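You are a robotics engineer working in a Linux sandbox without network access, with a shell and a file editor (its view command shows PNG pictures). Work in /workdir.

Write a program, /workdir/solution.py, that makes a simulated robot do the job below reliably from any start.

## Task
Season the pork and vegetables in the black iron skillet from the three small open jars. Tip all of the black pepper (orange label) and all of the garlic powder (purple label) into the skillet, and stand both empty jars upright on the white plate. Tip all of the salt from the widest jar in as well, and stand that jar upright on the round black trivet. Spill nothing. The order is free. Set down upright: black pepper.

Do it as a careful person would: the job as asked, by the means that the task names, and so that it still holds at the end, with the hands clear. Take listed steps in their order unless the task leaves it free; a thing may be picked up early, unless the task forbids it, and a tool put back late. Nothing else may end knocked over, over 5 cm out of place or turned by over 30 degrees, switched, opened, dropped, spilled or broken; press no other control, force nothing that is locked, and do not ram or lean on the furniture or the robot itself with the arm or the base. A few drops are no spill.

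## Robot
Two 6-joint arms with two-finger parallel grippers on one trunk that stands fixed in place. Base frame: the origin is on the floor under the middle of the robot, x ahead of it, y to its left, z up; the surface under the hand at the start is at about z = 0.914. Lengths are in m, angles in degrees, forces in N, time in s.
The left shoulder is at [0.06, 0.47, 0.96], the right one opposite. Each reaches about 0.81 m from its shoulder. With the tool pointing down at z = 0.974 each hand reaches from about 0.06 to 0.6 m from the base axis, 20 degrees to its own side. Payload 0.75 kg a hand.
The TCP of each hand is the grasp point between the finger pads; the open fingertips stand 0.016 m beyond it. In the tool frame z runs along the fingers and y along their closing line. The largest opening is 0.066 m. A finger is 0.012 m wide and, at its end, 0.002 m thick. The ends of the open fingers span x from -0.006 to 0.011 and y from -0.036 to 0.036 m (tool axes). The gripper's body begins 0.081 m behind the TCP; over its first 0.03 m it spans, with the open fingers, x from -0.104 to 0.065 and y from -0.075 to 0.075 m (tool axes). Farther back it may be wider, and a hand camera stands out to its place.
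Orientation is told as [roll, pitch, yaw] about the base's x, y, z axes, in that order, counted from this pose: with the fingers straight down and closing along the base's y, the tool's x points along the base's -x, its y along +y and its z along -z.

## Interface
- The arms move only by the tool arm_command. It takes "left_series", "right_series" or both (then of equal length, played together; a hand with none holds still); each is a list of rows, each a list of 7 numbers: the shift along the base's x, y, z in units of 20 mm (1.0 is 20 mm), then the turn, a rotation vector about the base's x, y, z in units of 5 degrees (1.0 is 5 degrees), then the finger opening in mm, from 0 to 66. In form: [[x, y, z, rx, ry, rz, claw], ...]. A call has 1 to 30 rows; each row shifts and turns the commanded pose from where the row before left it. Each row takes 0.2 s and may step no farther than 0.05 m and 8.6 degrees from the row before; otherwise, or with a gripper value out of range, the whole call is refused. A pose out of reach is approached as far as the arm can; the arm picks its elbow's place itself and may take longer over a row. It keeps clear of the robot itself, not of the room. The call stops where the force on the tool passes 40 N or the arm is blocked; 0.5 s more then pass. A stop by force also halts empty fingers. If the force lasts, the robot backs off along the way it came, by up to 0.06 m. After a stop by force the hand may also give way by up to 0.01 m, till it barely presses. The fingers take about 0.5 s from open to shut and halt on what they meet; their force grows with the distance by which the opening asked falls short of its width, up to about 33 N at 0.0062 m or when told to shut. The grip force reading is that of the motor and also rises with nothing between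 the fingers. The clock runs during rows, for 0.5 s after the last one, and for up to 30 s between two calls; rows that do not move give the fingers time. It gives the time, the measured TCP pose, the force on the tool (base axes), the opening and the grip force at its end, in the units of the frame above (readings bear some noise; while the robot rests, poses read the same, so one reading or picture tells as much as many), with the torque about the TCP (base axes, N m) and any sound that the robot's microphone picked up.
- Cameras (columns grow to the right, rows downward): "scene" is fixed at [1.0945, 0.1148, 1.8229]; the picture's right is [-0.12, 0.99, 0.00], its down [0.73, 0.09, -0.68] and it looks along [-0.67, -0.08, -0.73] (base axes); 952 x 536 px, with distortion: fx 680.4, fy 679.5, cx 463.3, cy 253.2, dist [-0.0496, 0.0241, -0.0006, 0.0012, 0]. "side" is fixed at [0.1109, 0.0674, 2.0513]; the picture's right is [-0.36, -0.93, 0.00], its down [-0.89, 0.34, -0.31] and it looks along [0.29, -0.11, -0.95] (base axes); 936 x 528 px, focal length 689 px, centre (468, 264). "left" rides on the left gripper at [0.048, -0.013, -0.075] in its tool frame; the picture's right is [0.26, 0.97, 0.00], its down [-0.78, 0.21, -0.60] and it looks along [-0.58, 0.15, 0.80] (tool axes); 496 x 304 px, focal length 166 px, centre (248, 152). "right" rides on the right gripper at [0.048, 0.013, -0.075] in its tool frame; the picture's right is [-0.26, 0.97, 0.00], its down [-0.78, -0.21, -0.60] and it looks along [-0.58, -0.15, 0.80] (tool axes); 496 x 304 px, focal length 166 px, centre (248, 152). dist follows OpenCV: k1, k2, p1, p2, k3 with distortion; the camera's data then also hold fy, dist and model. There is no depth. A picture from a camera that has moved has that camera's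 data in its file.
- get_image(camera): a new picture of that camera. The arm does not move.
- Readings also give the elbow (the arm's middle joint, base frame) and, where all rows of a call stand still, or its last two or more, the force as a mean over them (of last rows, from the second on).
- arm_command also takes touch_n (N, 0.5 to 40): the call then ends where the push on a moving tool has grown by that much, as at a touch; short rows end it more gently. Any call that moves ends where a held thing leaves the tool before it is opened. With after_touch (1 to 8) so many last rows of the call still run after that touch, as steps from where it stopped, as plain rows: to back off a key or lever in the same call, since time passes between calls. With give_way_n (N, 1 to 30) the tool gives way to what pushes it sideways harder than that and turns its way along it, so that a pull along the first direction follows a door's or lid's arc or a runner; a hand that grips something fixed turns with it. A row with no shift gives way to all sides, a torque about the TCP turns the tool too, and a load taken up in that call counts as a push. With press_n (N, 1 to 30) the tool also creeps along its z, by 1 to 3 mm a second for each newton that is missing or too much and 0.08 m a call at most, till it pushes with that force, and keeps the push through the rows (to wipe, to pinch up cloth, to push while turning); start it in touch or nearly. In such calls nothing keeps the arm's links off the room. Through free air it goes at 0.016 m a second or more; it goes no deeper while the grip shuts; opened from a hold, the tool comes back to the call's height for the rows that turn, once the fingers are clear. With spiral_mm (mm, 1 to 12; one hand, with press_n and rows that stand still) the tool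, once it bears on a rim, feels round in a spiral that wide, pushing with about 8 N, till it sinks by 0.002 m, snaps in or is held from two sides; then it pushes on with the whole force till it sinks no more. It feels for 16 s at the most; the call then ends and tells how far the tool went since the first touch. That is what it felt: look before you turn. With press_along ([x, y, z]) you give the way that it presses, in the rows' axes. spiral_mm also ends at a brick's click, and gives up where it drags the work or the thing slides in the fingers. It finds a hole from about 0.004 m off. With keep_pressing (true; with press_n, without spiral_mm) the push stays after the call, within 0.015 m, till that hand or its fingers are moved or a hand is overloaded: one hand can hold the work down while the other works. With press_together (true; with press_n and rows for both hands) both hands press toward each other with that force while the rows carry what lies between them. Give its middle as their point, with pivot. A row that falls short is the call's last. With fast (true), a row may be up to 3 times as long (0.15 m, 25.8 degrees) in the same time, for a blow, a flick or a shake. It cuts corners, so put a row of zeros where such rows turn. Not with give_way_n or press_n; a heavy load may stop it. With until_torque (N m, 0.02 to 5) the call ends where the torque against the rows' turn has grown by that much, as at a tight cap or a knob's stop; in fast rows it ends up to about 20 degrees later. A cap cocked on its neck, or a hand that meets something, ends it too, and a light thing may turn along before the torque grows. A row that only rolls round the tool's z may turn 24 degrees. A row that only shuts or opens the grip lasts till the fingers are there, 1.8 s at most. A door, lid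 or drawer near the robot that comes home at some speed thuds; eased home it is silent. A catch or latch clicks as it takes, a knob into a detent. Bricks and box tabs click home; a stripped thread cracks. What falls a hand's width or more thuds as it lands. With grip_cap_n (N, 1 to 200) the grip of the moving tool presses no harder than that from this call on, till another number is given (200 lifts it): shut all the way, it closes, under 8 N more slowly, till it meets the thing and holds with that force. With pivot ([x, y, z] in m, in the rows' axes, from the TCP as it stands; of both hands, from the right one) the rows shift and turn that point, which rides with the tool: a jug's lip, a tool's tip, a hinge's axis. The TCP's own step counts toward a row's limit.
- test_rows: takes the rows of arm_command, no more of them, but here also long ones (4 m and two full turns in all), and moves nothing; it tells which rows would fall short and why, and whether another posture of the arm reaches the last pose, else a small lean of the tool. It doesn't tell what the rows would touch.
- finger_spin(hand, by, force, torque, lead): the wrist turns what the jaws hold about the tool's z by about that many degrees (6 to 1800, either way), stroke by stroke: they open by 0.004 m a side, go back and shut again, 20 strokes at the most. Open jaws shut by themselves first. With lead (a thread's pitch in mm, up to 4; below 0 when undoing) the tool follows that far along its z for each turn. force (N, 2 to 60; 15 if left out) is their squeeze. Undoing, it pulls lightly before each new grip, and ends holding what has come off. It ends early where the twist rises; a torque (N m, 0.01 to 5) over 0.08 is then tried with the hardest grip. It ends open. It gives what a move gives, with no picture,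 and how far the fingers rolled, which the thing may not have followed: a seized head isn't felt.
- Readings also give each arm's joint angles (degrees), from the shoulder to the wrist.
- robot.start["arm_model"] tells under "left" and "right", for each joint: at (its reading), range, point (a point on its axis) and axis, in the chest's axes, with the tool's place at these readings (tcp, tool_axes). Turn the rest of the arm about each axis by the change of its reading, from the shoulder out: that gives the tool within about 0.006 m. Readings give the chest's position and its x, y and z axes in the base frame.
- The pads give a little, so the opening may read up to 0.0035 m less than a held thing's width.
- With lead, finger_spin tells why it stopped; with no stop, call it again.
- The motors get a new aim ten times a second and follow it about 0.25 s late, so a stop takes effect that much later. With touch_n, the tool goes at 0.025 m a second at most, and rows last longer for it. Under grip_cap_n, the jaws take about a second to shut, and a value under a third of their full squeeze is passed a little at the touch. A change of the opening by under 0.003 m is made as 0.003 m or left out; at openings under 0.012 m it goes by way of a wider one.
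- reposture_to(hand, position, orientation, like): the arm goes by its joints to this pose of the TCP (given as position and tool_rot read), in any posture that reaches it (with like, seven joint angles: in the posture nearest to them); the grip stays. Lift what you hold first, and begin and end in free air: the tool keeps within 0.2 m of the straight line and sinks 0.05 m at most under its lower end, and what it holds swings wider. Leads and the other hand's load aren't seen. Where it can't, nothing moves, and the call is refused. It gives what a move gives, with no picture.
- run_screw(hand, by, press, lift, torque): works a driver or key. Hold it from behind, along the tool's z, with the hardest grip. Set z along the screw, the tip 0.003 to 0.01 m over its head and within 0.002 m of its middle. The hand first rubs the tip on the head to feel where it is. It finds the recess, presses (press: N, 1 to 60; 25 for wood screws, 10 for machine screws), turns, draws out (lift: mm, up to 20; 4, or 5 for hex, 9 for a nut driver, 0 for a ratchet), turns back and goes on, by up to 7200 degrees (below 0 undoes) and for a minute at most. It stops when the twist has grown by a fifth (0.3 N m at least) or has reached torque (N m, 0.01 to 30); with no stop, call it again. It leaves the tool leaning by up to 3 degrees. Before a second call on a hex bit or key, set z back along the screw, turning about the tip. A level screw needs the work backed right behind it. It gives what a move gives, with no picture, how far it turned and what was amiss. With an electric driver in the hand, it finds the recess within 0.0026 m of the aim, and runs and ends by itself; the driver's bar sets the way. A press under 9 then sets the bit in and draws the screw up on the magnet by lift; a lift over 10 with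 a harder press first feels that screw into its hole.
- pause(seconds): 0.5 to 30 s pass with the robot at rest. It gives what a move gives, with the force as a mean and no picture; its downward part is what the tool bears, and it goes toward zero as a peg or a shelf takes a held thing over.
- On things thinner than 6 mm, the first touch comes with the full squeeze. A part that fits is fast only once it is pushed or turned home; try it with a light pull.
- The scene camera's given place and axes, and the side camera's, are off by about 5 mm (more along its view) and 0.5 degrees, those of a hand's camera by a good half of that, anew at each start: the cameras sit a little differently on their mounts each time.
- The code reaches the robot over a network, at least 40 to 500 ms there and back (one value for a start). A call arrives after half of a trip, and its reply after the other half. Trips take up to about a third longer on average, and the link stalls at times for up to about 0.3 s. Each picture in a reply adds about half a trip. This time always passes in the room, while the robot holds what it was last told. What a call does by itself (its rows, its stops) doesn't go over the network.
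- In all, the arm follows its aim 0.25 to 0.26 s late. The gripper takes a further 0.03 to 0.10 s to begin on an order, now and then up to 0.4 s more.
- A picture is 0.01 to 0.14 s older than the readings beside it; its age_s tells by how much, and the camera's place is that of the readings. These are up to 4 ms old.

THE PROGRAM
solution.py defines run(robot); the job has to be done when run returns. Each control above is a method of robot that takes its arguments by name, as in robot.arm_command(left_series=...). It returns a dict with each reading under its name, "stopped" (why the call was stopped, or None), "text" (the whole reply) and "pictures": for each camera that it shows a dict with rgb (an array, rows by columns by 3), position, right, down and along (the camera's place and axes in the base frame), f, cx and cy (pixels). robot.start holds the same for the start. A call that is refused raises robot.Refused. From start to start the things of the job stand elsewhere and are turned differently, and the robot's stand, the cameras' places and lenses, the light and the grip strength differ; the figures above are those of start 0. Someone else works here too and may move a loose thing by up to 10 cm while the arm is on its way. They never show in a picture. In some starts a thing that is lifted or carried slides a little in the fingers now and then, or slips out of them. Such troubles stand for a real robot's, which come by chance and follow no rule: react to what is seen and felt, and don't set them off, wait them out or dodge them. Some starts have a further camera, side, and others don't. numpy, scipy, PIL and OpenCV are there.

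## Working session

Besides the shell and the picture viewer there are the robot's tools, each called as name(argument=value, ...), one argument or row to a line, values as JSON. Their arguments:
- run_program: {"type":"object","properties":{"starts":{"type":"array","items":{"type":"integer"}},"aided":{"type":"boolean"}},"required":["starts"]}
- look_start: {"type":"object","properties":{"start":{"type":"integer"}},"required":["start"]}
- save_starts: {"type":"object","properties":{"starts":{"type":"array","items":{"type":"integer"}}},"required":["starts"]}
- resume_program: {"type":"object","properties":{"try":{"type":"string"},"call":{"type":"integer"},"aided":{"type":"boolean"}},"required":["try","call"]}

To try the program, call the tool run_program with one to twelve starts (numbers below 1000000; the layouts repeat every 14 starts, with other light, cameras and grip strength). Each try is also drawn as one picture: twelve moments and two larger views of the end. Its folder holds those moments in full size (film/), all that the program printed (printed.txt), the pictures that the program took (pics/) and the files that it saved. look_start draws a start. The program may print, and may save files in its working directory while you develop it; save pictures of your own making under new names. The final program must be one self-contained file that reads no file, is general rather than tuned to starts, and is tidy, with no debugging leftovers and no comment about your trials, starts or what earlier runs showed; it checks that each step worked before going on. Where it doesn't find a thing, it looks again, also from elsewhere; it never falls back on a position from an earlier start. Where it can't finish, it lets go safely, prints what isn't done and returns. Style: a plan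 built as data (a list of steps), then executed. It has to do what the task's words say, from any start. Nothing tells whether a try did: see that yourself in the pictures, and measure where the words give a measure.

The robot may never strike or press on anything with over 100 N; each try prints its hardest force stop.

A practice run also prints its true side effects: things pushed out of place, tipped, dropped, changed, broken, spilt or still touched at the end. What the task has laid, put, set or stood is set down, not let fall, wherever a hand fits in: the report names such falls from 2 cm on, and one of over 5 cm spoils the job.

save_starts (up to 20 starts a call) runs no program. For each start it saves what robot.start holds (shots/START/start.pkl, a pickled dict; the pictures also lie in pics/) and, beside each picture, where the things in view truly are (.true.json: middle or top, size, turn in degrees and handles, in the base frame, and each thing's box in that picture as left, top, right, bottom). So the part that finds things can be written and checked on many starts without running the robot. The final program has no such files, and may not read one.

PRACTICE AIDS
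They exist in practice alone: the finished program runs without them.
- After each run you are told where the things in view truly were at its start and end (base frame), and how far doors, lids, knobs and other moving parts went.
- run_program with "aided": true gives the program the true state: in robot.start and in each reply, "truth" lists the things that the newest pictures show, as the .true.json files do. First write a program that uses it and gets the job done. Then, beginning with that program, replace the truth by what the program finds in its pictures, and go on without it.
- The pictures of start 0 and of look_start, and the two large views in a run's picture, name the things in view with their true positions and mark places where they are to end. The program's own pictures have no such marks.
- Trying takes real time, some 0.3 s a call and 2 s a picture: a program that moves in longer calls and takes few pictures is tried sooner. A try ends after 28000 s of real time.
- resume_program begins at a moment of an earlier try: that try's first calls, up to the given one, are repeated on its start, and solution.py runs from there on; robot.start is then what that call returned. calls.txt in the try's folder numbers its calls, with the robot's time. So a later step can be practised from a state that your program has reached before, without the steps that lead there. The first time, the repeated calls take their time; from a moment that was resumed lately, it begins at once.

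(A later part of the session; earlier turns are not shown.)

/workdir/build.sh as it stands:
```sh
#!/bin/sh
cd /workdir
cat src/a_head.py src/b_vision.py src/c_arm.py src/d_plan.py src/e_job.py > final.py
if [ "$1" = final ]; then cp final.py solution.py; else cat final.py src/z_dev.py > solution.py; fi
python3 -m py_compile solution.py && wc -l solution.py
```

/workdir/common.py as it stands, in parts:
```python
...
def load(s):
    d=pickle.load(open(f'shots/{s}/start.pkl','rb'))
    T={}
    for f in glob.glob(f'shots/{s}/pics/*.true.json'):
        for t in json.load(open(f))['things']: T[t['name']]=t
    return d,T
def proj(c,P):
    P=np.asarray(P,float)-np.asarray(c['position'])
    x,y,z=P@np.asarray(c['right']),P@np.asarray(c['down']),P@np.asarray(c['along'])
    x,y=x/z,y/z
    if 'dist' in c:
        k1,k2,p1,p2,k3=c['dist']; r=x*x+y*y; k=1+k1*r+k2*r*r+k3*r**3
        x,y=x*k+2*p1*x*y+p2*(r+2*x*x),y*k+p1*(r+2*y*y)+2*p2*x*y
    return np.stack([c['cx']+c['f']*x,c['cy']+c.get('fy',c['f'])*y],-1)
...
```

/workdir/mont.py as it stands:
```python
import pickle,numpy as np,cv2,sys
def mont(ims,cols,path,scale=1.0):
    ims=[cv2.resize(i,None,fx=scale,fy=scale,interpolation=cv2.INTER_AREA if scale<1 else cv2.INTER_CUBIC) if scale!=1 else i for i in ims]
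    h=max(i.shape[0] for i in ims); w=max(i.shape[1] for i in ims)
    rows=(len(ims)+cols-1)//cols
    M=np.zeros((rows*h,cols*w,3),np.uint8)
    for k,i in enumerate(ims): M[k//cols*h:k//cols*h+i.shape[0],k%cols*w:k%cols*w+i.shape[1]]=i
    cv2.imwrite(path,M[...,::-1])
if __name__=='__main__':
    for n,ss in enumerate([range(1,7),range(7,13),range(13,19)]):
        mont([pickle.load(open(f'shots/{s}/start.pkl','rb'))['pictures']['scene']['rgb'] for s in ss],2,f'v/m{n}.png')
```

```bash
cd /workdir; sed -n 1,52p runs/042_start410/out.txt | cut -c1-150
```

```text
      locate black pepper jar [0.6688 0.2997 0.914 ] err [66. 90.  4.]
1 retrieve/park/follow t90.7 l 30 d [-144.5  206.1   67.4] at [0.4538 0.3716 1.1394] F [15.8, -4.4, 8.1] w 0.0657 
2 retrieve/park/follow t96.3 l 24 d [-155.7   94.8   20.5] at [0.2984 0.4696 1.1679] F [11.3, -1.2, 7.7] w 0.0657 
3 retrieve/fixed_views pic scene
4 retrieve/fixed_views pic side
5 retrieve/swing/follow t131.6 l 16 d [ 229.  -221.8  -61. ] at [0.52   0.2505 1.1047] F [-17.8, 8.7, -10.0] w 0.0657 
6 retrieve/close_on/move/follow t134.5 l 10 d [ 69.5 -31.  -71.8] at [0.5908 0.2186 1.0314] F [-26.1, 12.1, -11.4] w 0.0657 
7 retrieve/close_on/sight/look pic left
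      fit black pepper jar s0.36 shift [-8.  -2.6  1.8] err [-19.5  10.8 -14.2]
8 retrieve/close_on/move/follow t137.0 l 2 d [-11.6  -2.7  20.1] at [0.5853 0.2151 1.0312] F [28.2, -11.9, 7.8] w 0.0657 
9 retrieve/close_on/sight/look pic left
      fit black pepper jar s0.32 shift [ 0.5 -0.4  0.1] err [-19.   10.3 -14.1]
10 retrieve/close_on/move/follow t139.8 l 4 d [  6.3  -3.4 -38.4] at [0.5866 0.2121 1.013 ] F [-3.5, 2.7, 0.6] w 0.0657 
11 retrieve/close_on/move/follow t140.9 l 1 d [ 4.9 -0.   7.7] at [0.5897 0.2101 1.0215] F [-24.9, 11.9, -9.7] w 0.0657 
12 retrieve/close_on/move/follow t142.0 l 1 d [ -2.    2.3 -13.5] at [0.5888 0.2121 1.0056] F [9.2, -5.1, 5.8] w 0.0657 
13 retrieve/close_on/move/follow t143.3 l 2 d [ 0.9 -2.3 24.9] at [0.5905 0.2125 1.0193] F [-12.6, 6.4, -6.9] w 0.0657 
14 retrieve/close_on/sight/look pic left
      fit black pepper jar s0.31 shift [  3.7  -0.2 -11.4] err [-15.3  10.1 -25.5]
15 retrieve/close_on/move/follow t147.4 l 10 d [ 15.8  -6.9 -92.4] at [0.6026 0.2038 0.9439] F [3.4, -2.9, 6.4] w 0.0657 
16 retrieve/close_on/move/follow t148.7 l 2 d [ 8.3 -1.   5.9] at [0.6101 0.202  0.9442] F [-25.8, 11.5, -5.4] w 0.0657 
17 retrieve/close_on/sight/look pic left
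      fit black pepper jar s0.47 shift [-2.5  4.8  7.6] err [-17.8  14.9 -17.9]
18 retrieve/close_on/move/follow t151.1 l 3 d [-6.9  5.8 22.6] at [0.6054 0.2089 0.946 ] F [28.8, -14.1, 3.5] w 0.0657 
19 retrieve/close_on/move/follow t152.3 l 2 d [ 1.1 -4.3 11.6] at [0.6066 0.2077 0.9546] F [12.9, -6.0, -2.1] w 0.0657 
20 retrieve/close_on/move/follow t153.6 l 2 d [ -2.8   2.1 -13.3] at [0.6055 0.208  0.9515] F [22.8, -9.7, 4.4] w 0.0657 
21 retrieve/close_on/sight/look pic left
      fit black pepper jar s0.46 shift [-0.3 -0.6  0.4] err [-18.1  14.2 -17.5]
22 retrieve/close_on/set_claw t155.8 l 1 d [0. 0. 0.] at [0.6053 0.2084 0.9504] F [22.7, -10.5, 4.8] w 0.0456 
23 retrieve/close_on/set_claw t157.1 l 1 d [0. 0. 0.] at [0.6053 0.2081 0.9499] F [23.5, -11.0, 4.6] w 0.0396 
      TRUE black pepper jar [0.604, 0.212, 0.95] tilt 62
24 retrieve/close_on/set_claw t158.5 l 3 d [0. 0. 0.] at [0.6051 0.2079 0.9495] F [26.2, -12.8, 5.4] w 0.0375 
      TRUE garlic powder jar [0.662, 0.181, 0.957] tilt 0
      TRUE black pepper jar [0.605, 0.21, 0.95] tilt 61
25 retrieve/move/follow t165.4 l 30 d [-13.6   8.1 123. ] at [0.5952 0.2127 1.0687] F [18.0, -8.8, 2.8] w 0.0375 
      TRUE black pepper jar [0.594, 0.213, 1.066] tilt 55
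26 retrieve/move/follow t169.1 l 14 d [ 16.3  -7.3 -21.8] at [0.6061 0.208  1.0688] F [0.2, -0.5, 4.2] w 0.0375 
      TRUE black pepper jar [0.604, 0.207, 1.066] tilt 8
27 retrieve/watch_grip/look pic left
      fit black pepper jar s0.39 shift [-1.7 -3.6  1.7] err [ 1.7 -3.5  2.6]
      grip ok height 47.1 true 49.8 foot [-32.5804   0.      34.0042]
28 tip/need/update_map/fixed_views pic scene
29 tip/need/update_map/fixed_views pic side
30 tip/survey/hover/swing/follow t176.1 l 10 d [-109.3 -151.6   42.8] at [0.5042 0.0555 1.0893] F [19.4, -13.6, 4.9] w 0.0375 
      TRUE black pepper jar [0.503, 0.055, 1.085] tilt 5
31 tip/survey/hover/need_unmoved/update_map/fixed_views pic scene
32 tip/survey/hover/need_unmoved/update_map/fixed_views pic side
33 tip/survey/hover/look pic left
      locate skillet [ 0.5801 -0.0201  0.914 ] err [ 20. -20.   0.]
      fit skillet s0.70 shift [-16.3  14.   12.8] err [ 3.2 -6.1 12.8]
34 tip/move/follow t183.9 l 15 d [108.9 -58.5 -14.6] at [ 0.6053 -0.0035  1.0871] F [-19.4, 11.8, -2.3] w 0.0375 
      TRUE black pepper jar [0.6, -0.008, 1.08] tilt 69
35 tip/move/follow t190.2 l 26 d [-19.6 -27.7  -6.1] at [ 0.5911 -0.0286  1.0832] F [6.6, -4.4, 2.5] w 0.0375 
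```

View /workdir/runs/042_start410/film.png

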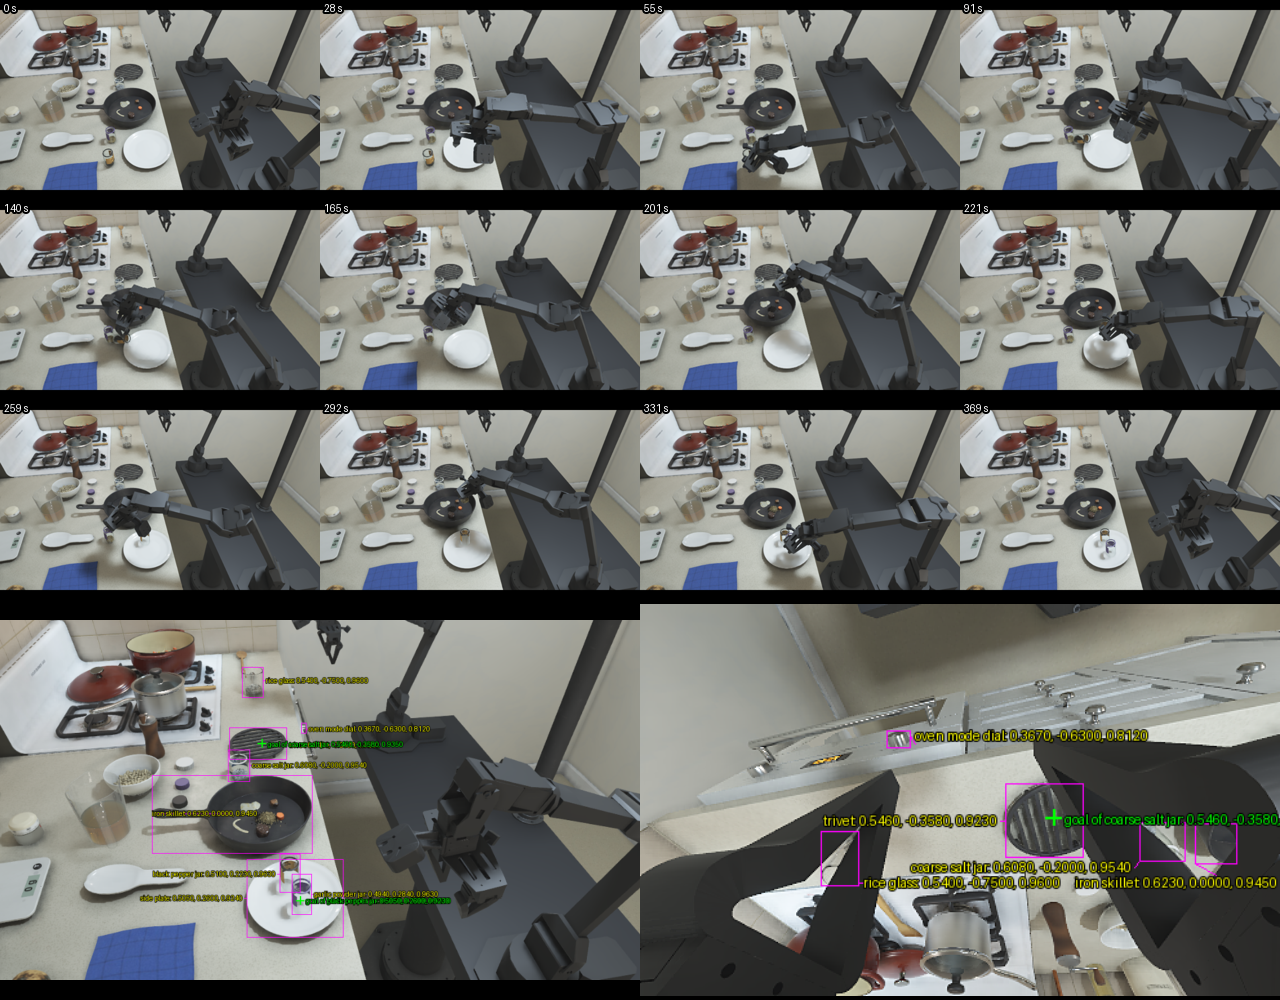

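```bash
cd /workdir; ./build.sh final; cp solution.py sol_v4.py; awk 'length>105' solution.py | wc -l; diff sol_v3.py sol_v4.py
```

```text
1308 solution.py
0
49a50
> PROPPED_RISE = 28                       # of a fallen jar that leans on the plate's rim
67,69c68,71
< def lying(azimuth):
<     """The stance of a jar on its side, with its mouth toward the azimuth."""
<     return np.column_stack([-UP, heading(azimuth + 90), heading(azimuth)])
---
> def lying(azimuth, rise=0):
>     """The stance of a jar on its side, with its mouth toward the azimuth and raised by an angle."""
>     level = np.column_stack([-UP, heading(azimuth + 90), heading(azimuth)])
>     return turn(heading(azimuth - 90) * np.radians(rise)) @ level
257c259
<     if stance[2, 2] < 0.5:          # the light from above then falls on the label, not on the ring
---
>     if stance[2, 2] < 0.6:          # the light from above then falls on the label, not on the ring
406,408c408,410
<     def fit(stance, weight, height, floor=0.0):
<         matches = [drawing_match(view, jar, grid, COUNTER_Z + floor + height, stance, floor > 0)
<                    for view in views]
---
>     def fit(stance, weight, floor=0.0):
>         z = COUNTER_Z + floor + np.abs(stance[2]) @ (jar.radius, 0, jar.height / 2)
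>         matches = [drawing_match(view, jar, grid, z, stance, floor > 0) for view in views]
410c412,413
<         return (*grid.best(cv2.GaussianBlur(score, (0, 0), 1.5) * weight), stance)
---
>         middle, evidence = grid.best(cv2.GaussianBlur(score, (0, 0), 1.5) * weight)
>         return evidence, at_height(middle, z) - stance[:, 2] * jar.height / 2, stance
412,418c415,423
<     fits = [fit(lying(azimuth), room * novelty, jar.radius) for azimuth in range(0, 360, 10)]
<     middle, evidence, stance = max(fits, key=lambda found: found[1])
<     standing = max(fit(UPRIGHT, room, jar.height / 2, floor)[1]
<                    for floor in (0.0, DESTINATION[jar].floor))
<     if evidence < max(0.3, 0.82 * standing):
<         return None
<     return at_height(middle, COUNTER_Z + jar.radius) - stance[:, 2] * jar.height / 2, stance
---
>     fits = [fit(lying(azimuth), room * novelty) for azimuth in range(0, 360, 10)]
>     if PLATE in taken:
>         likeliest = 10 * np.argmax([found[0] for found in fits])
>         by_rim = np.abs(grid.distance_to(taken[PLATE]) - PLATE.radius - 0.015) < 0.025
>         fits += [fit(lying(likeliest + veer, PROPPED_RISE), 0.92 * room * novelty * by_rim)
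>                  for veer in range(-20, 21, 10)]
>     evidence, foot, stance = max(fits, key=lambda found: found[0])
>     standing = max(fit(UPRIGHT, room, floor)[0] for floor in (0.0, DESTINATION[jar].floor))
>     return (foot, stance) if evidence >= max(0.3, 0.82 * standing) else None
787c792
<         axis = stance[:, 2]
---
>         axis, rise = stance[:, 2], np.degrees(np.arcsin(stance[2, 2]))
790c795
<             pose = pose_at(axis * (jar.rim_height - depth) + UP * 0.002, azimuth, pitch, 0)
---
>             pose = pose_at(axis * (jar.rim_height - depth) + UP * 0.002, azimuth, pitch + rise, 0)
1159,1161c1164,1166
<         above, (azimuth, pitch, _) = at_height(arm.position(), CARRY_Z), grip[3:]
<         righting = (pose_at(above, azimuth, pitch + 20, 0),
<                     pose_at(above, arm.bearing(above) + arm.sense * 25, 90 - pitch, arm.sense * 180))
---
>         above, upright = at_height(arm.position(), CARRY_Z), arm.upright_pitch()
>         righting = (pose_at(above, grip[3], 110 - upright, 0),
>                     pose_at(above, arm.bearing(above) + arm.sense * 25, upright, arm.sense * 180))
```

run_program(
  starts=[7002,18103,29204,40305,51406,62507,73608,84709,95810,106911,218012,329115],
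)

```text
start 7002: the program ran to its end; ended at 350 s after 214 calls; force stops 0; side effects: none; picture: runs/043_start7002/film.png
truly, at the start (base frame, m): coarse salt jar middle [0.65, -0.267, 0.954], turned -102.0 degrees; iron skillet middle [0.623, 0.0, 0.945], turned 0.0 degrees; trivet middle [0.489, -0.276, 0.923], turned 77.0 degrees; garlic powder jar middle [0.654, 0.277, 0.957], turned 4.0 degrees; side plate middle [0.504, 0.274, 0.924], turned 83.0 degrees; black pepper jar middle [0.638, 0.452, 0.957], turned 164.0 degrees; oven mode dial middle [0.367, -0.63, 0.812], turned to 0.0 degrees (shut 0.0, open 270.0); carrot slice middle [0.51, 0.0, 0.925], turned -90.0 degrees; smoked pork chunk middle [0.559, 0.047, 0.928], turned -90.0 degrees; rice glass middle [0.54, -0.75, 0.96], turned -90.0 degrees; smoked pork chunk middle [0.521, -0.051, 0.928], turned -90.0 degrees
truly, at the end (base frame, m): coarse salt jar middle [0.489, -0.283, 0.972], turned -118.0 degrees; iron skillet middle [0.623, 0.0, 0.945], turned 0.0 degrees; trivet middle [0.489, -0.276, 0.923], turned 77.0 degrees; garlic powder jar middle [0.542, 0.266, 0.963], turned 4.0 degrees; side plate middle [0.504, 0.274, 0.924], turned 83.0 degrees; black pepper jar middle [0.467, 0.273, 0.963], turned 146.0 degrees; oven mode dial middle [0.367, -0.63, 0.812], turned to 0.0 degrees (shut 0.0, open 270.0); rice glass middle [0.54, -0.75, 0.96], turned -90.0 degrees
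truly, parts that move: oven mode dial turns from 0 (shut) to 270 (open) degrees: 0 at the start, 0 to 0 on the way, 0 at the end; top drawer slides from 0 (shut) to 475 (open) mm: 0 at the start, 0 to 0 on the way, 0 at the end; rear left burner knob turns from 0 (shut) to 150 (open) degrees: 0 at the start, 0 to 0 on the way, 0 at the end; pepper mill crank turns from 0 (shut) to 360 (open) degrees: 0 at the start, 0 to 0 on the way, 0 at the end; front left burner knob turns from 0 (shut) to 150 (open) degrees: 0 at the start, 0 to 0 on the way, 0 at the end
All three jars are emptied and stand in place.

start 18103: the program ran to its end; ended at 317 s after 209 calls; force stops 0; side effects: none; picture: runs/043_start18103/film.png
truly, at the start (base frame, m): coarse salt jar middle [0.706, -0.247, 0.954], turned 25.0 degrees; iron skillet middle [0.673, 0.05, 0.945], turned 0.0 degrees; trivet middle [0.545, -0.298, 0.923], turned -97.0 degrees; garlic powder jar middle [0.698, 0.223, 0.957], turned -155.0 degrees; side plate middle [0.547, 0.311, 0.924], turned -4.0 degrees; black pepper jar middle [0.694, 0.401, 0.957], turned 158.0 degrees; oven mode dial middle [0.417, -0.58, 0.812], turned to 0.0 degrees (shut 0.0, open 270.0); rice glass middle [0.59, -0.7, 0.96], turned -90.0 degrees
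truly, at the end (base frame, m): coarse salt jar middle [0.554, -0.299, 0.972], turned 29.0 degrees; iron skillet middle [0.673, 0.05, 0.945], turned 0.0 degrees; trivet middle [0.545, -0.298, 0.923], turned -97.0 degrees; garlic powder jar middle [0.584, 0.292, 0.963], turned -151.0 degrees; side plate middle [0.547, 0.311, 0.924], turned -4.0 degrees; black pepper jar middle [0.521, 0.328, 0.963], turned 148.0 degrees; oven mode dial middle [0.417, -0.58, 0.812], turned to 0.0 degrees (shut 0.0, open 270.0); rice glass middle [0.59, -0.7, 0.96], turned -90.0 degrees
truly, parts that move: oven mode dial turns from 0 (shut) to 270 (open) degrees: 0 at the start, 0 to 0 on the way, 0 at the end; rear left burner knob turns from 0 (shut) to 150 (open) degrees: 0 at the start, 0 to 0 on the way, 0 at the end; front left burner knob turns from 0 (shut) to 150 (open) degrees: 0 at the start, 0 to 0 on the way, 0 at the end; top drawer slides from 0 (shut) to 475 (open) mm: 0 at the start, 0 to 0 on the way, 0 at the end; pepper mill crank turns from 0 (shut) to 360 (open) degrees: 0 at the start, 0 to 0 on the way, 0 at the end
All three jars are emptied and stand in place.

start 29204: the program ran to its end; ended at 345 s after 205 calls; force stops 0; side effects: none; picture: runs/043_start29204/film.png
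truly, at the start (base frame, m): coarse salt jar middle [0.543, -0.256, 0.954], turned -42.0 degrees; iron skillet middle [0.523, 0.0, 0.945], turned 0.0 degrees; trivet middle [0.377, -0.278, 0.923], turned 102.0 degrees; garlic powder jar middle [0.481, 0.166, 0.957], turned -177.0 degrees; side plate middle [0.389, 0.339, 0.924], turned -99.0 degrees; black pepper jar middle [0.557, 0.309, 0.957], turned -144.0 degrees; rice glass middle [0.44, -0.75, 0.96], turned -90.0 degrees; oven mode dial middle [0.267, -0.63, 0.812], turned to 0.0 degrees (shut 0.0, open 270.0); rear left burner knob middle [0.619, -0.493, 0.925], turned to 0.0 degrees (shut 0.0, open 150.0); front left burner knob middle [0.619, -0.593, 0.925], turned to 0.0 degrees (shut 0.0, open 150.0)
truly, at the end (base frame, m): coarse salt jar middle [0.381, -0.27, 0.972], turned -51.0 degrees; iron skillet middle [0.523, 0.0, 0.945], turned 0.0 degrees; trivet middle [0.377, -0.278, 0.923], turned 102.0 degrees; garlic powder jar middle [0.41, 0.305, 0.963], turned -138.0 degrees; side plate middle [0.389, 0.339, 0.924], turned -99.0 degrees; black pepper jar middle [0.36, 0.356, 0.963], turned -146.0 degrees; rice glass middle [0.44, -0.75, 0.96], turned -90.0 degrees; oven mode dial middle [0.267, -0.63, 0.812], turned to 0.0 degrees (shut 0.0, open 270.0); rear left burner knob middle [0.619, -0.493, 0.925], turned to 0.0 degrees (shut 0.0, open 150.0); front left burner knob middle [0.619, -0.593, 0.925], turned to 0.0 degrees (shut 0.0, open 150.0)
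truly, parts that move: oven mode dial turns from 0 (shut) to 270 (open) degrees: 0 at the start, 0 to 0 on the way, 0 at the end; rear left burner knob turns from 0 (shut) to 150 (open) degrees: 0 at the start, 0 to 0 on the way, 0 at the end; front left burner knob turns from 0 (shut) to 150 (open) degrees: 0 at the start, 0 to 0 on the way, 0 at the end; top drawer slides from 0 (shut) to 475 (open) mm: 0 at the start, 0 to 0 on the way, 0 at the end; pepper mill crank turns from 0 (shut) to 360 (open) degrees: 0 at the start, 0 to 0 on the way, 0 at the end
All three jars are emptied and stand in place.

start 40305: the program ran to its end; ended at 309 s after 205 calls; force stops 0; side effects: none; picture: runs/043_start40305/film.png
truly, at the start (base frame, m): coarse salt jar middle [0.513, -0.271, 0.954], turned 162.0 degrees; iron skillet middle [0.473, -0.05, 0.945], turned 0.0 degrees; trivet middle [0.335, -0.312, 0.923], turned 71.0 degrees; garlic powder jar middle [0.511, 0.224, 0.957], turned 148.0 degrees; side plate middle [0.351, 0.266, 0.924], turned 96.0 degrees; black pepper jar middle [0.512, 0.391, 0.957], turned 93.0 degrees; rear left burner knob middle [0.569, -0.543, 0.925], turned to 0.0 degrees (shut 0.0, open 150.0); front left burner knob middle [0.569, -0.643, 0.925], turned to 0.0 degrees (shut 0.0, open 150.0); rice glass middle [0.39, -0.8, 0.96], turned -90.0 degrees; oven mode dial middle [0.217, -0.68, 0.812], turned to 0.0 degrees (shut 0.0, open 270.0); coarse salt cap middle [0.62, -0.33, 0.922], turned -90.0 degrees; pepper mill crank middle [0.715, -0.394, 1.047], turned to 0.0 degrees (shut 0.0, open 360.0); smoked pork chunk middle [0.371, -0.101, 0.928], turned -90.0 degrees; top drawer middle [0.478, -0.299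, 0.784], slid to 0.0 (shut 0.0, open 0.475); pot holder middle [0.653, 0.333, 0.917], its own corners [[0.552, 0.425, 0.917], [0.56, 0.238, 0.917], [0.747, 0.244, 0.917], [0.74, 0.431, 0.917]], 100% lying open; onion piece middle [0.421, -0.104, 0.925], turned -83.0 degrees
truly, at the end (base frame, m): coarse salt jar middle [0.34, -0.308, 0.972], turned 150.0 degrees; iron skillet middle [0.473, -0.05, 0.945], turned 0.0 degrees; trivet middle [0.335, -0.312, 0.923], turned 71.0 degrees; garlic powder jar middle [0.385, 0.242, 0.963], turned 158.0 degrees; side plate middle [0.351, 0.266, 0.924], turned 96.0 degrees; black pepper jar middle [0.321, 0.278, 0.963], turned 68.0 degrees; rear left burner knob middle [0.569, -0.543, 0.925], turned to 0.0 degrees (shut 0.0, open 150.0); front left burner knob middle [0.569, -0.643, 0.925], turned to 0.0 degrees (shut 0.0, open 150.0); rice glass middle [0.39, -0.8, 0.96], turned -90.0 degrees; oven mode dial middle [0.217, -0.68, 0.812], turned to 0.0 degrees (shut 0.0, open 270.0); coarse salt cap middle [0.62, -0.33, 0.922], turned -90.0 degrees; pepper mill crank middle [0.715, -0.394, 1.047], turned to 0.0 degrees (shut 0.0, open 360.0); smoked pork chunk middle [0.371, -0.101, 0.928], turned -90.0 degrees; top drawer middle [0.478, -0.299, 0.784], slid to 0.0 (shut 0.0, open 0.475); pot holder middle [0.653, 0.333, 0.917], its own corners [[0.552, 0.425, 0.917], [0.56, 0.238, 0.917], [0.747, 0.244, 0.917], [0.74, 0.431, 0.917]], 100% lying open; onion piece middle [0.419, -0.104, 0.924], turned -83.0 degrees
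truly, parts that move: rear left burner knob turns from 0 (shut) to 150 (open) degrees: 0 at the start, 0 to 0 on the way, 0 at the end; front left burner knob turns from 0 (shut) to 150 (open) degrees: 0 at the start, 0 to 0 on the way, 0 at the end; oven mode dial turns from 0 (shut) to 270 (open) degrees: 0 at the start, 0 to 0 on the way, 0 at the end; pepper mill crank turns from 0 (shut) to 360 (open) degrees: 0 at the start, 0 to 0 on the way, 0 at the end; top drawer slides from 0 (shut) to 475 (open) mm: 0 at the start, 0 to 0 on the way, 0 at the end
All three jars are emptied and stand in place.

start 51406: the program ran to its end; ended at 410 s after 212 calls; force stops 0; side effects: none; picture: runs/043_start51406/film.png
truly, at the start (base frame, m): coarse salt jar middle [0.613, -0.148, 0.954], turned 81.0 degrees; iron skillet middle [0.573, 0.05, 0.945], turned 0.0 degrees; trivet middle [0.429, -0.198, 0.923], turned 86.0 degrees; garlic powder jar middle [0.595, 0.268, 0.957], turned -108.0 degrees; side plate middle [0.428, 0.333, 0.924], turned -93.0 degrees; black pepper jar middle [0.594, 0.393, 0.957], turned -19.0 degrees; oven mode dial middle [0.317, -0.58, 0.812], turned to 0.0 degrees (shut 0.0, open 270.0); rice glass middle [0.49, -0.7, 0.96], turned -90.0 degrees; carrot slice middle [0.46, 0.05, 0.925], turned -90.0 degrees; smoked pork chunk middle [0.509, 0.097, 0.928], turned -90.0 degrees; smoked pork chunk middle [0.471, -0.001, 0.928], turned -90.0 degrees; rear left burner knob middle [0.669, -0.443, 0.925], turned to 0.0 degrees (shut 0.0, open 150.0); front left burner knob middle [0.669, -0.543, 0.925], turned to 0.0 degrees (shut 0.0, open 150.0); onion sliver middle [0.561, 0.069, 0.923], turned -90.0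 degrees; onion piece middle [0.521, -0.004, 0.925], turned -83.0 degrees
truly, at the end (base frame, m): coarse salt jar middle [0.428, -0.199, 0.972], turned 80.0 degrees; iron skillet middle [0.573, 0.05, 0.945], turned 0.0 degrees; trivet middle [0.429, -0.198, 0.923], turned 86.0 degrees; garlic powder jar middle [0.448, 0.3, 0.963], turned -111.0 degrees; side plate middle [0.428, 0.333, 0.924], turned -93.0 degrees; black pepper jar middle [0.399, 0.348, 0.963], turned -32.0 degrees; oven mode dial middle [0.317, -0.58, 0.812], turned to 0.0 degrees (shut 0.0, open 270.0); rice glass middle [0.49, -0.7, 0.96], turned -90.0 degrees; carrot slice middle [0.46, 0.05, 0.925], turned -90.0 degrees; smoked pork chunk middle [0.509, 0.097, 0.928], turned -90.0 degrees; rear left burner knob middle [0.669, -0.443, 0.925], turned to 0.0 degrees (shut 0.0, open 150.0); smoked pork chunk middle [0.471, -0.001, 0.928], turned -90.0 degrees; front left burner knob middle [0.669, -0.543, 0.925], turned to 0.0 degrees (shut 0.0, open 150.0)
truly, parts that move: oven mode dial turns from 0 (shut) to 270 (open) degrees: 0 at the start, 0 to 0 on the way, 0 at the end; rear left burner knob turns from 0 (shut) to 150 (open) degrees: 0 at the start, 0 to 0 on the way, 0 at the end; front left burner knob turns from 0 (shut) to 150 (open) degrees: 0 at the start, 0 to 0 on the way, 0 at the end; top drawer slides from 0 (shut) to 475 (open) mm: 0 at the start, 0 to 0 on the way, 0 at the end; pepper mill crank turns from 0 (shut) to 360 (open) degrees: 0 at the start, 0 to 0 on the way, 0 at the end
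All three jars are emptied and stand in place.

start 62507: the program ran to its end; ended at 346 s after 222 calls; force stops 0; side effects: none; picture: runs/043_start62507/film.png
truly, at the start (base frame, m): coarse salt jar middle [0.61, -0.337, 0.954], turned 168.0 degrees; iron skillet middle [0.573, -0.05, 0.945], turned 0.0 degrees; trivet middle [0.419, -0.326, 0.923], turned -1.0 degrees; garlic powder jar middle [0.599, 0.145, 0.957], turned -132.0 degrees; side plate middle [0.427, 0.237, 0.924], turned 90.0 degrees; black pepper jar middle [0.592, 0.291, 0.957], turned 3.0 degrees; oven mode dial middle [0.317, -0.68, 0.812], turned to 0.0 degrees (shut 0.0, open 270.0); rice glass middle [0.49, -0.8, 0.96], turned -90.0 degrees; rear left burner knob middle [0.669, -0.543, 0.925], turned to 0.0 degrees (shut 0.0, open 150.0)
truly, at the end (base frame, m): coarse salt jar middle [0.424, -0.317, 0.972], turned 174.0 degrees; iron skillet middle [0.573, -0.05, 0.945], turned 0.0 degrees; trivet middle [0.419, -0.326, 0.923], turned -1.0 degrees; garlic powder jar middle [0.414, 0.262, 0.963], turned -129.0 degrees; side plate middle [0.427, 0.237, 0.924], turned 89.0 degrees; black pepper jar middle [0.449, 0.2, 0.963], turned -13.0 degrees; oven mode dial middle [0.317, -0.68, 0.812], turned to 0.0 degrees (shut 0.0, open 270.0); rice glass middle [0.49, -0.8, 0.96], turned -90.0 degrees; rear left burner knob middle [0.669, -0.543, 0.925], turned to 0.0 degrees (shut 0.0, open 150.0)
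truly, parts that move: oven mode dial turns from 0 (shut) to 270 (open) degrees: 0 at the start, 0 to 0 on the way, 0 at the end; rear left burner knob turns from 0 (shut) to 150 (open) degrees: 0 at the start, 0 to 0 on the way, 0 at the end; top drawer slides from 0 (shut) to 475 (open) mm: 0 at the start, 0 to 0 on the way, 0 at the end; pepper mill crank turns from 0 (shut) to 360 (open) degrees: 0 at the start, 0 to 0 on the way, 0 at the end; front left burner knob turns from 0 (shut) to 150 (open) degrees: 0 at the start, 0 to 0 on the way, 0 at the end
All three jars are emptied and stand in place.

start 73608: the program ran to its end; ended at 446 s after 212 calls; force stops 0; side effects: none; picture: runs/043_start73608/film.png
truly, at the start (base frame, m): coarse salt jar middle [0.606, -0.249, 0.954], turned -20.0 degrees; iron skillet middle [0.573, 0.05, 0.945], turned 0.0 degrees; trivet middle [0.447, -0.254, 0.923], turned -178.0 degrees; garlic powder jar middle [0.608, 0.293, 0.957], turned 133.0 degrees; side plate middle [0.45, 0.368, 0.924], turned 101.0 degrees; black pepper jar middle [0.613, 0.404, 0.957], turned -18.0 degrees; oven mode dial middle [0.317, -0.58, 0.812], turned to 0.0 degrees (shut 0.0, open 270.0); rice glass middle [0.49, -0.7, 0.96], turned -90.0 degrees; carrot slice middle [0.46, 0.05, 0.925], turned -90.0 degrees; smoked pork chunk middle [0.509, 0.097, 0.928], turned -90.0 degrees; smoked pork chunk middle [0.471, -0.001, 0.928], turned -90.0 degrees; onion sliver middle [0.561, 0.069, 0.923], turned -90.0 degrees; onion piece middle [0.521, -0.004, 0.925], turned -83.0 degrees; rear left burner knob middle [0.669, -0.443, 0.925], turned to 0.0 degrees (shut 0.0, open 150.0); front left burner knob middle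 [0.669, -0.543, 0.925], turned to 0.0 degrees (shut 0.0, open 150.0); onion piece middle [0.539, 0.004, 0.922], turned -90.0 degrees
truly, at the end (base frame, m): coarse salt jar middle [0.448, -0.256, 0.972], turned -22.0 degrees; iron skillet middle [0.573, 0.05, 0.945], turned 0.0 degrees; trivet middle [0.447, -0.254, 0.923], turned -178.0 degrees; garlic powder jar middle [0.42, 0.372, 0.963], turned 132.0 degrees; side plate middle [0.45, 0.368, 0.924], turned 101.0 degrees; black pepper jar middle [0.484, 0.391, 0.963], turned -14.0 degrees; oven mode dial middle [0.317, -0.58, 0.812], turned to 0.0 degrees (shut 0.0, open 270.0); rice glass middle [0.49, -0.7, 0.96], turned -90.0 degrees; carrot slice middle [0.46, 0.05, 0.925], turned -90.0 degrees; smoked pork chunk middle [0.509, 0.097, 0.928], turned -90.0 degrees; rear left burner knob middle [0.669, -0.443, 0.925], turned to 0.0 degrees (shut 0.0, open 150.0); front left burner knob middle [0.669, -0.543, 0.925], turned to 0.0 degrees (shut 0.0, open 150.0); smoked pork chunk middle [0.471, -0.001, 0.928], turned -90.0 degrees
truly, parts that move: oven mode dial turns from 0 (shut) to 270 (open) degrees: 0 at the start, 0 to 0 on the way, 0 at the end; rear left burner knob turns from 0 (shut) to 150 (open) degrees: 0 at the start, 0 to 0 on the way, 0 at the end; front left burner knob turns from 0 (shut) to 150 (open) degrees: 0 at the start, 0 to 0 on the way, 0 at the end; top drawer slides from 0 (shut) to 475 (open) mm: 0 at the start, 0 to 0 on the way, 0 at the end; pepper mill crank turns from 0 (shut) to 360 (open) degrees: 0 at the start, 0 to 0 on the way, 0 at the end
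All three jars are emptied and stand in place.

start 84709: the program ran to its end; ended at 347 s after 209 calls; force stops 0; side effects: none; picture: runs/043_start84709/film.png
truly, at the start (base frame, m): coarse salt jar middle [0.651, -0.256, 0.954], turned -2.0 degrees; iron skillet middle [0.623, 0.0, 0.945], turned 0.0 degrees; trivet middle [0.488, -0.291, 0.923], turned 81.0 degrees; garlic powder jar middle [0.657, 0.188, 0.957], turned 132.0 degrees; side plate middle [0.492, 0.27, 0.924], turned 4.0 degrees; black pepper jar middle [0.658, 0.434, 0.957], turned 23.0 degrees; oven mode dial middle [0.367, -0.63, 0.812], turned to 0.0 degrees (shut 0.0, open 270.0); carrot slice middle [0.51, 0.0, 0.925], turned -90.0 degrees; smoked pork chunk middle [0.559, 0.047, 0.928], turned -90.0 degrees; rice glass middle [0.54, -0.75, 0.96], turned -90.0 degrees; smoked pork chunk middle [0.521, -0.051, 0.928], turned -90.0 degrees
truly, at the end (base frame, m): coarse salt jar middle [0.49, -0.289, 0.972], turned -25.0 degrees; iron skillet middle [0.623, 0.0, 0.945], turned 0.0 degrees; trivet middle [0.488, -0.291, 0.923], turned 81.0 degrees; garlic powder jar middle [0.534, 0.274, 0.963], turned 135.0 degrees; side plate middle [0.492, 0.27, 0.924], turned 4.0 degrees; black pepper jar middle [0.46, 0.274, 0.963], turned 0.0 degrees; oven mode dial middle [0.367, -0.63, 0.812], turned to 0.0 degrees (shut 0.0, open 270.0); rice glass middle [0.54, -0.75, 0.96], turned -90.0 degrees
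truly, parts that move: oven mode dial turns from 0 (shut) to 270 (open) degrees: 0 at the start, 0 to 0 on the way, 0 at the end; top drawer slides from 0 (shut) to 475 (open) mm: 0 at the start, 0 to 0 on the way, 0 at the end; rear left burner knob turns from 0 (shut) to 150 (open) degrees: 0 at the start, 0 to 0 on the way, 0 at the end; pepper mill crank turns from 0 (shut) to 360 (open) degrees: 0 at the start, 0 to 0 on the way, 0 at the end; front left burner knob turns from 0 (shut) to 150 (open) degrees: 0 at the start, 0 to 0 on the way, 0 at the end
All three jars are emptied and stand in place.

start 95810: the program ran to its end; ended at 434 s after 259 calls; force stops 0; side effects: none; picture: runs/043_start95810/film.png
truly, at the start (base frame, m): coarse salt jar middle [0.537, -0.173, 0.954], turned 85.0 degrees; iron skillet middle [0.573, 0.0, 0.945], turned 0.0 degrees; trivet middle [0.464, -0.366, 0.923], turned 89.0 degrees; garlic powder jar middle [0.611, 0.202, 0.957], turned -140.0 degrees; side plate middle [0.444, 0.307, 0.924], turned -78.0 degrees; black pepper jar middle [0.6, 0.289, 0.957], turned -165.0 degrees; oven mode dial middle [0.317, -0.63, 0.812], turned to 0.0 degrees (shut 0.0, open 270.0); rice glass middle [0.49, -0.75, 0.96], turned -90.0 degrees; rear left burner knob middle [0.669, -0.493, 0.925], turned to 0.0 degrees (shut 0.0, open 150.0)
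truly, at the end (base frame, m): coarse salt jar middle [0.464, -0.374, 0.972], turned 51.0 degrees; iron skillet middle [0.573, 0.0, 0.945], turned 0.0 degrees; trivet middle [0.464, -0.366, 0.923], turned 89.0 degrees; garlic powder jar middle [0.418, 0.33, 0.963], turned -109.0 degrees; side plate middle [0.444, 0.307, 0.924], turned -78.0 degrees; black pepper jar middle [0.48, 0.291, 0.963], turned -171.0 degrees; oven mode dial middle [0.317, -0.63, 0.812], turned to 0.0 degrees (shut 0.0, open 270.0); rice glass middle [0.49, -0.75, 0.96], turned -90.0 degrees; rear left burner knob middle [0.669, -0.493, 0.925], turned to 0.0 degrees (shut 0.0, open 150.0)
truly, parts that move: oven mode dial turns from 0 (shut) to 270 (open) degrees: 0 at the start, 0 to 0 on the way, 0 at the end; rear left burner knob turns from 0 (shut) to 150 (open) degrees: 0 at the start, 0 to 0 on the way, 0 at the end; top drawer slides from 0 (shut) to 475 (open) mm: 0 at the start, 0 to 0 on the way, 0 at the end; pepper mill crank turns from 0 (shut) to 360 (open) degrees: 0 at the start, 0 to 0 on the way, 0 at the end; front left burner knob turns from 0 (shut) to 150 (open) degrees: 0 at the start, 0 to 0 on the way, 0 at the end
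take, salt jar: the salt jar has slid in the fingers
All three jars are emptied and stand in place.

start 106911: the program ran to its end; ended at 327 s after 215 calls; force stops 0; side effects: none; picture: runs/043_start106911/film.png
truly, at the start (base frame, m): coarse salt jar middle [0.618, -0.225, 0.954], turned 152.0 degrees; iron skillet middle [0.623, 0.0, 0.945], turned 0.0 degrees; trivet middle [0.513, -0.377, 0.923], turned 176.0 degrees; garlic powder jar middle [0.662, 0.185, 0.957], turned 161.0 degrees; side plate middle [0.5, 0.29, 0.924], turned -82.0 degrees; black pepper jar middle [0.655, 0.422, 0.957], turned -147.0 degrees; oven mode dial middle [0.367, -0.63, 0.812], turned to 0.0 degrees (shut 0.0, open 270.0); rice glass middle [0.54, -0.75, 0.96], turned -90.0 degrees
truly, at the end (base frame, m): coarse salt jar middle [0.51, -0.367, 0.972], turned 139.0 degrees; iron skillet middle [0.623, 0.0, 0.945], turned 0.0 degrees; trivet middle [0.513, -0.377, 0.923], turned 176.0 degrees; garlic powder jar middle [0.53, 0.27, 0.963], turned 164.0 degrees; side plate middle [0.5, 0.29, 0.924], turned -82.0 degrees; black pepper jar middle [0.468, 0.31, 0.963], turned -163.0 degrees; oven mode dial middle [0.367, -0.63, 0.812], turned to 0.0 degrees (shut 0.0, open 270.0); rice glass middle [0.54, -0.75, 0.96], turned -90.0 degrees
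truly, parts that move: oven mode dial turns from 0 (shut) to 270 (open) degrees: 0 at the start, 0 to 0 on the way, 0 at the end; rear left burner knob turns from 0 (shut) to 150 (open) degrees: 0 at the start, 0 to 0 on the way, 0 at the end; top drawer slides from 0 (shut) to 475 (open) mm: 0 at the start, 0 to 0 on the way, 0 at the end; pepper mill crank turns from 0 (shut) to 360 (open) degrees: 0 at the start, 0 to 0 on the way, 0 at the end; front left burner knob turns from 0 (shut) to 150 (open) degrees: 0 at the start, 0 to 0 on the way, 0 at the end
All three jars are emptied and stand in place.

start 218012: the program ran to its end; ended at 345 s after 210 calls; force stops 0; side effects: none; picture: runs/043_start218012/film.png
truly, at the start (base frame, m): coarse salt jar middle [0.608, -0.2, 0.954], turned 32.0 degrees; iron skillet middle [0.623, 0.0, 0.945], turned 0.0 degrees; trivet middle [0.546, -0.358, 0.923], turned -171.0 degrees; garlic powder jar middle [0.653, 0.185, 0.957], turned 59.0 degrees; side plate middle [0.505, 0.26, 0.924], turned -90.0 degrees; black pepper jar middle [0.661, 0.302, 0.957], turned -105.0 degrees; oven mode dial middle [0.367, -0.63, 0.812], turned to 0.0 degrees (shut 0.0, open 270.0); rice glass middle [0.54, -0.75, 0.96], turned -90.0 degrees
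truly, at the end (base frame, m): coarse salt jar middle [0.547, -0.35, 0.972], turned 19.0 degrees; iron skillet middle [0.623, 0.0, 0.945], turned 0.0 degrees; trivet middle [0.546, -0.358, 0.923], turned -171.0 degrees; garlic powder jar middle [0.493, 0.284, 0.963], turned 47.0 degrees; side plate middle [0.505, 0.26, 0.924], turned -90.0 degrees; black pepper jar middle [0.511, 0.22, 0.963], turned -120.0 degrees; oven mode dial middle [0.367, -0.63, 0.812], turned to 0.0 degrees (shut 0.0, open 270.0); rice glass middle [0.54, -0.75, 0.96], turned -90.0 degrees
truly, parts that move: oven mode dial turns from 0 (shut) to 270 (open) degrees: 0 at the start, 0 to 0 on the way, 0 at the end; top drawer slides from 0 (shut) to 475 (open) mm: 0 at the start, 0 to 0 on the way, 0 at the end; rear left burner knob turns from 0 (shut) to 150 (open) degrees: 0 at the start, 0 to 0 on the way, 0 at the end; pepper mill crank turns from 0 (shut) to 360 (open) degrees: 0 at the start, 0 to 0 on the way, 0 at the end; front left burner knob turns from 0 (shut) to 150 (open) degrees: 0 at the start, 0 to 0 on the way, 0 at the end
All three jars are emptied and stand in place.

start 329115: the program ran to its end; ended at 337 s after 210 calls; force stops 0; side effects: none; picture: runs/043_start329115/film.png
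truly, at the start (base frame, m): coarse salt jar middle [0.651, -0.351, 0.954], turned 149.0 degrees; iron skillet middle [0.623, -0.05, 0.945], turned 0.0 degrees; trivet middle [0.5, -0.31, 0.923], turned -90.0 degrees; garlic powder jar middle [0.659, 0.227, 0.957], turned 180.0 degrees; side plate middle [0.499, 0.216, 0.924], turned 84.0 degrees; black pepper jar middle [0.65, 0.345, 0.957], turned -80.0 degrees; oven mode dial middle [0.367, -0.68, 0.812], turned to 0.0 degrees (shut 0.0, open 270.0)
truly, at the end (base frame, m): coarse salt jar middle [0.507, -0.305, 0.972], turned 158.0 degrees; iron skillet middle [0.623, -0.05, 0.945], turned 0.0 degrees; trivet middle [0.5, -0.31, 0.923], turned -90.0 degrees; garlic powder jar middle [0.482, 0.255, 0.963], turned 179.0 degrees; side plate middle [0.499, 0.216, 0.924], turned 83.0 degrees; black pepper jar middle [0.523, 0.193, 0.963], turned -100.0 degrees; oven mode dial middle [0.367, -0.68, 0.812], turned to 0.0 degrees (shut 0.0, open 270.0)
truly, parts that move: oven mode dial turns from 0 (shut) to 270 (open) degrees: 0 at the start, 0 to 0 on the way, 0 at the end; pan cupboard door turns from 0 (shut) to 108 (open) degrees: 0 at the start, 0 to 0 on the way, 0 at the end; rear left burner knob turns from 0 (shut) to 150 (open) degrees: 0 at the start, 0 to 0 on the way, 0 at the end; top drawer slides from 0 (shut) to 475 (open) mm: 0 at the start, 0 to 0 on the way, 0 at the end; pepper mill crank turns from 0 (shut) to 360 (open) degrees: 0 at the start, 0 to 0 on the way, 0 at the end; front left burner knob turns from 0 (shut) to 150 (open) degrees: 0 at the start, 0 to 0 on the way, 0 at the end
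All three jars are emptied and stand in place.
```

```bash
cd /workdir; cmp solution.py sol_v4.py && cmp solution.py runs/043_start329115/solution.py && echo "same as tried"; grep -n -i -E "truth|open\(|pickle|start [0-9]|debug|TODO" solution.py; python3 - <<'EOF'
import cv2,glob,json,numpy as np
from common import proj,load
tiles=[]
for s in [7002,18103,29204,40305,51406,62507,73608,84709,95810,106911,218012,329115]:
    d,T=load(s%14); r=f'runs/043_start{s}/pics/'
    f=(sorted(glob.glob(r+'*_side.png')) or sorted(glob.glob(r+'*_scene.png')))[-1]
    im=cv2.imread(f); c=json.load(open(f[:-3]+'json')); row=[]
    for n,dx,half in (('side plate',0,0.12),('iron skillet',-0.0625,0.17),('trivet',0,0.11)):
        p=np.array(T[n]['centre'])+[dx,0,0.02]; u,v=proj(c,p).astype(int)
        h=int(half*c['f']/np.linalg.norm(p-c['position'])); P=cv2.copyMakeBorder(im,h,h,h,h,0)
        row.append(cv2.resize(P[v:v+2*h,u:u+2*h],(215,215),interpolation=cv2.INTER_CUBIC))
    t=np.hstack(row); cv2.putText(t,str(s),(4,16),0,0.6,(0,0,255),2); tiles.append(t)
cv2.imwrite('m.png',np.vstack([np.hstack(tiles[i:i+3]) for i in range(0,12,3)]))
EOF
```

```text
same as tried
```

View /workdir/m.png

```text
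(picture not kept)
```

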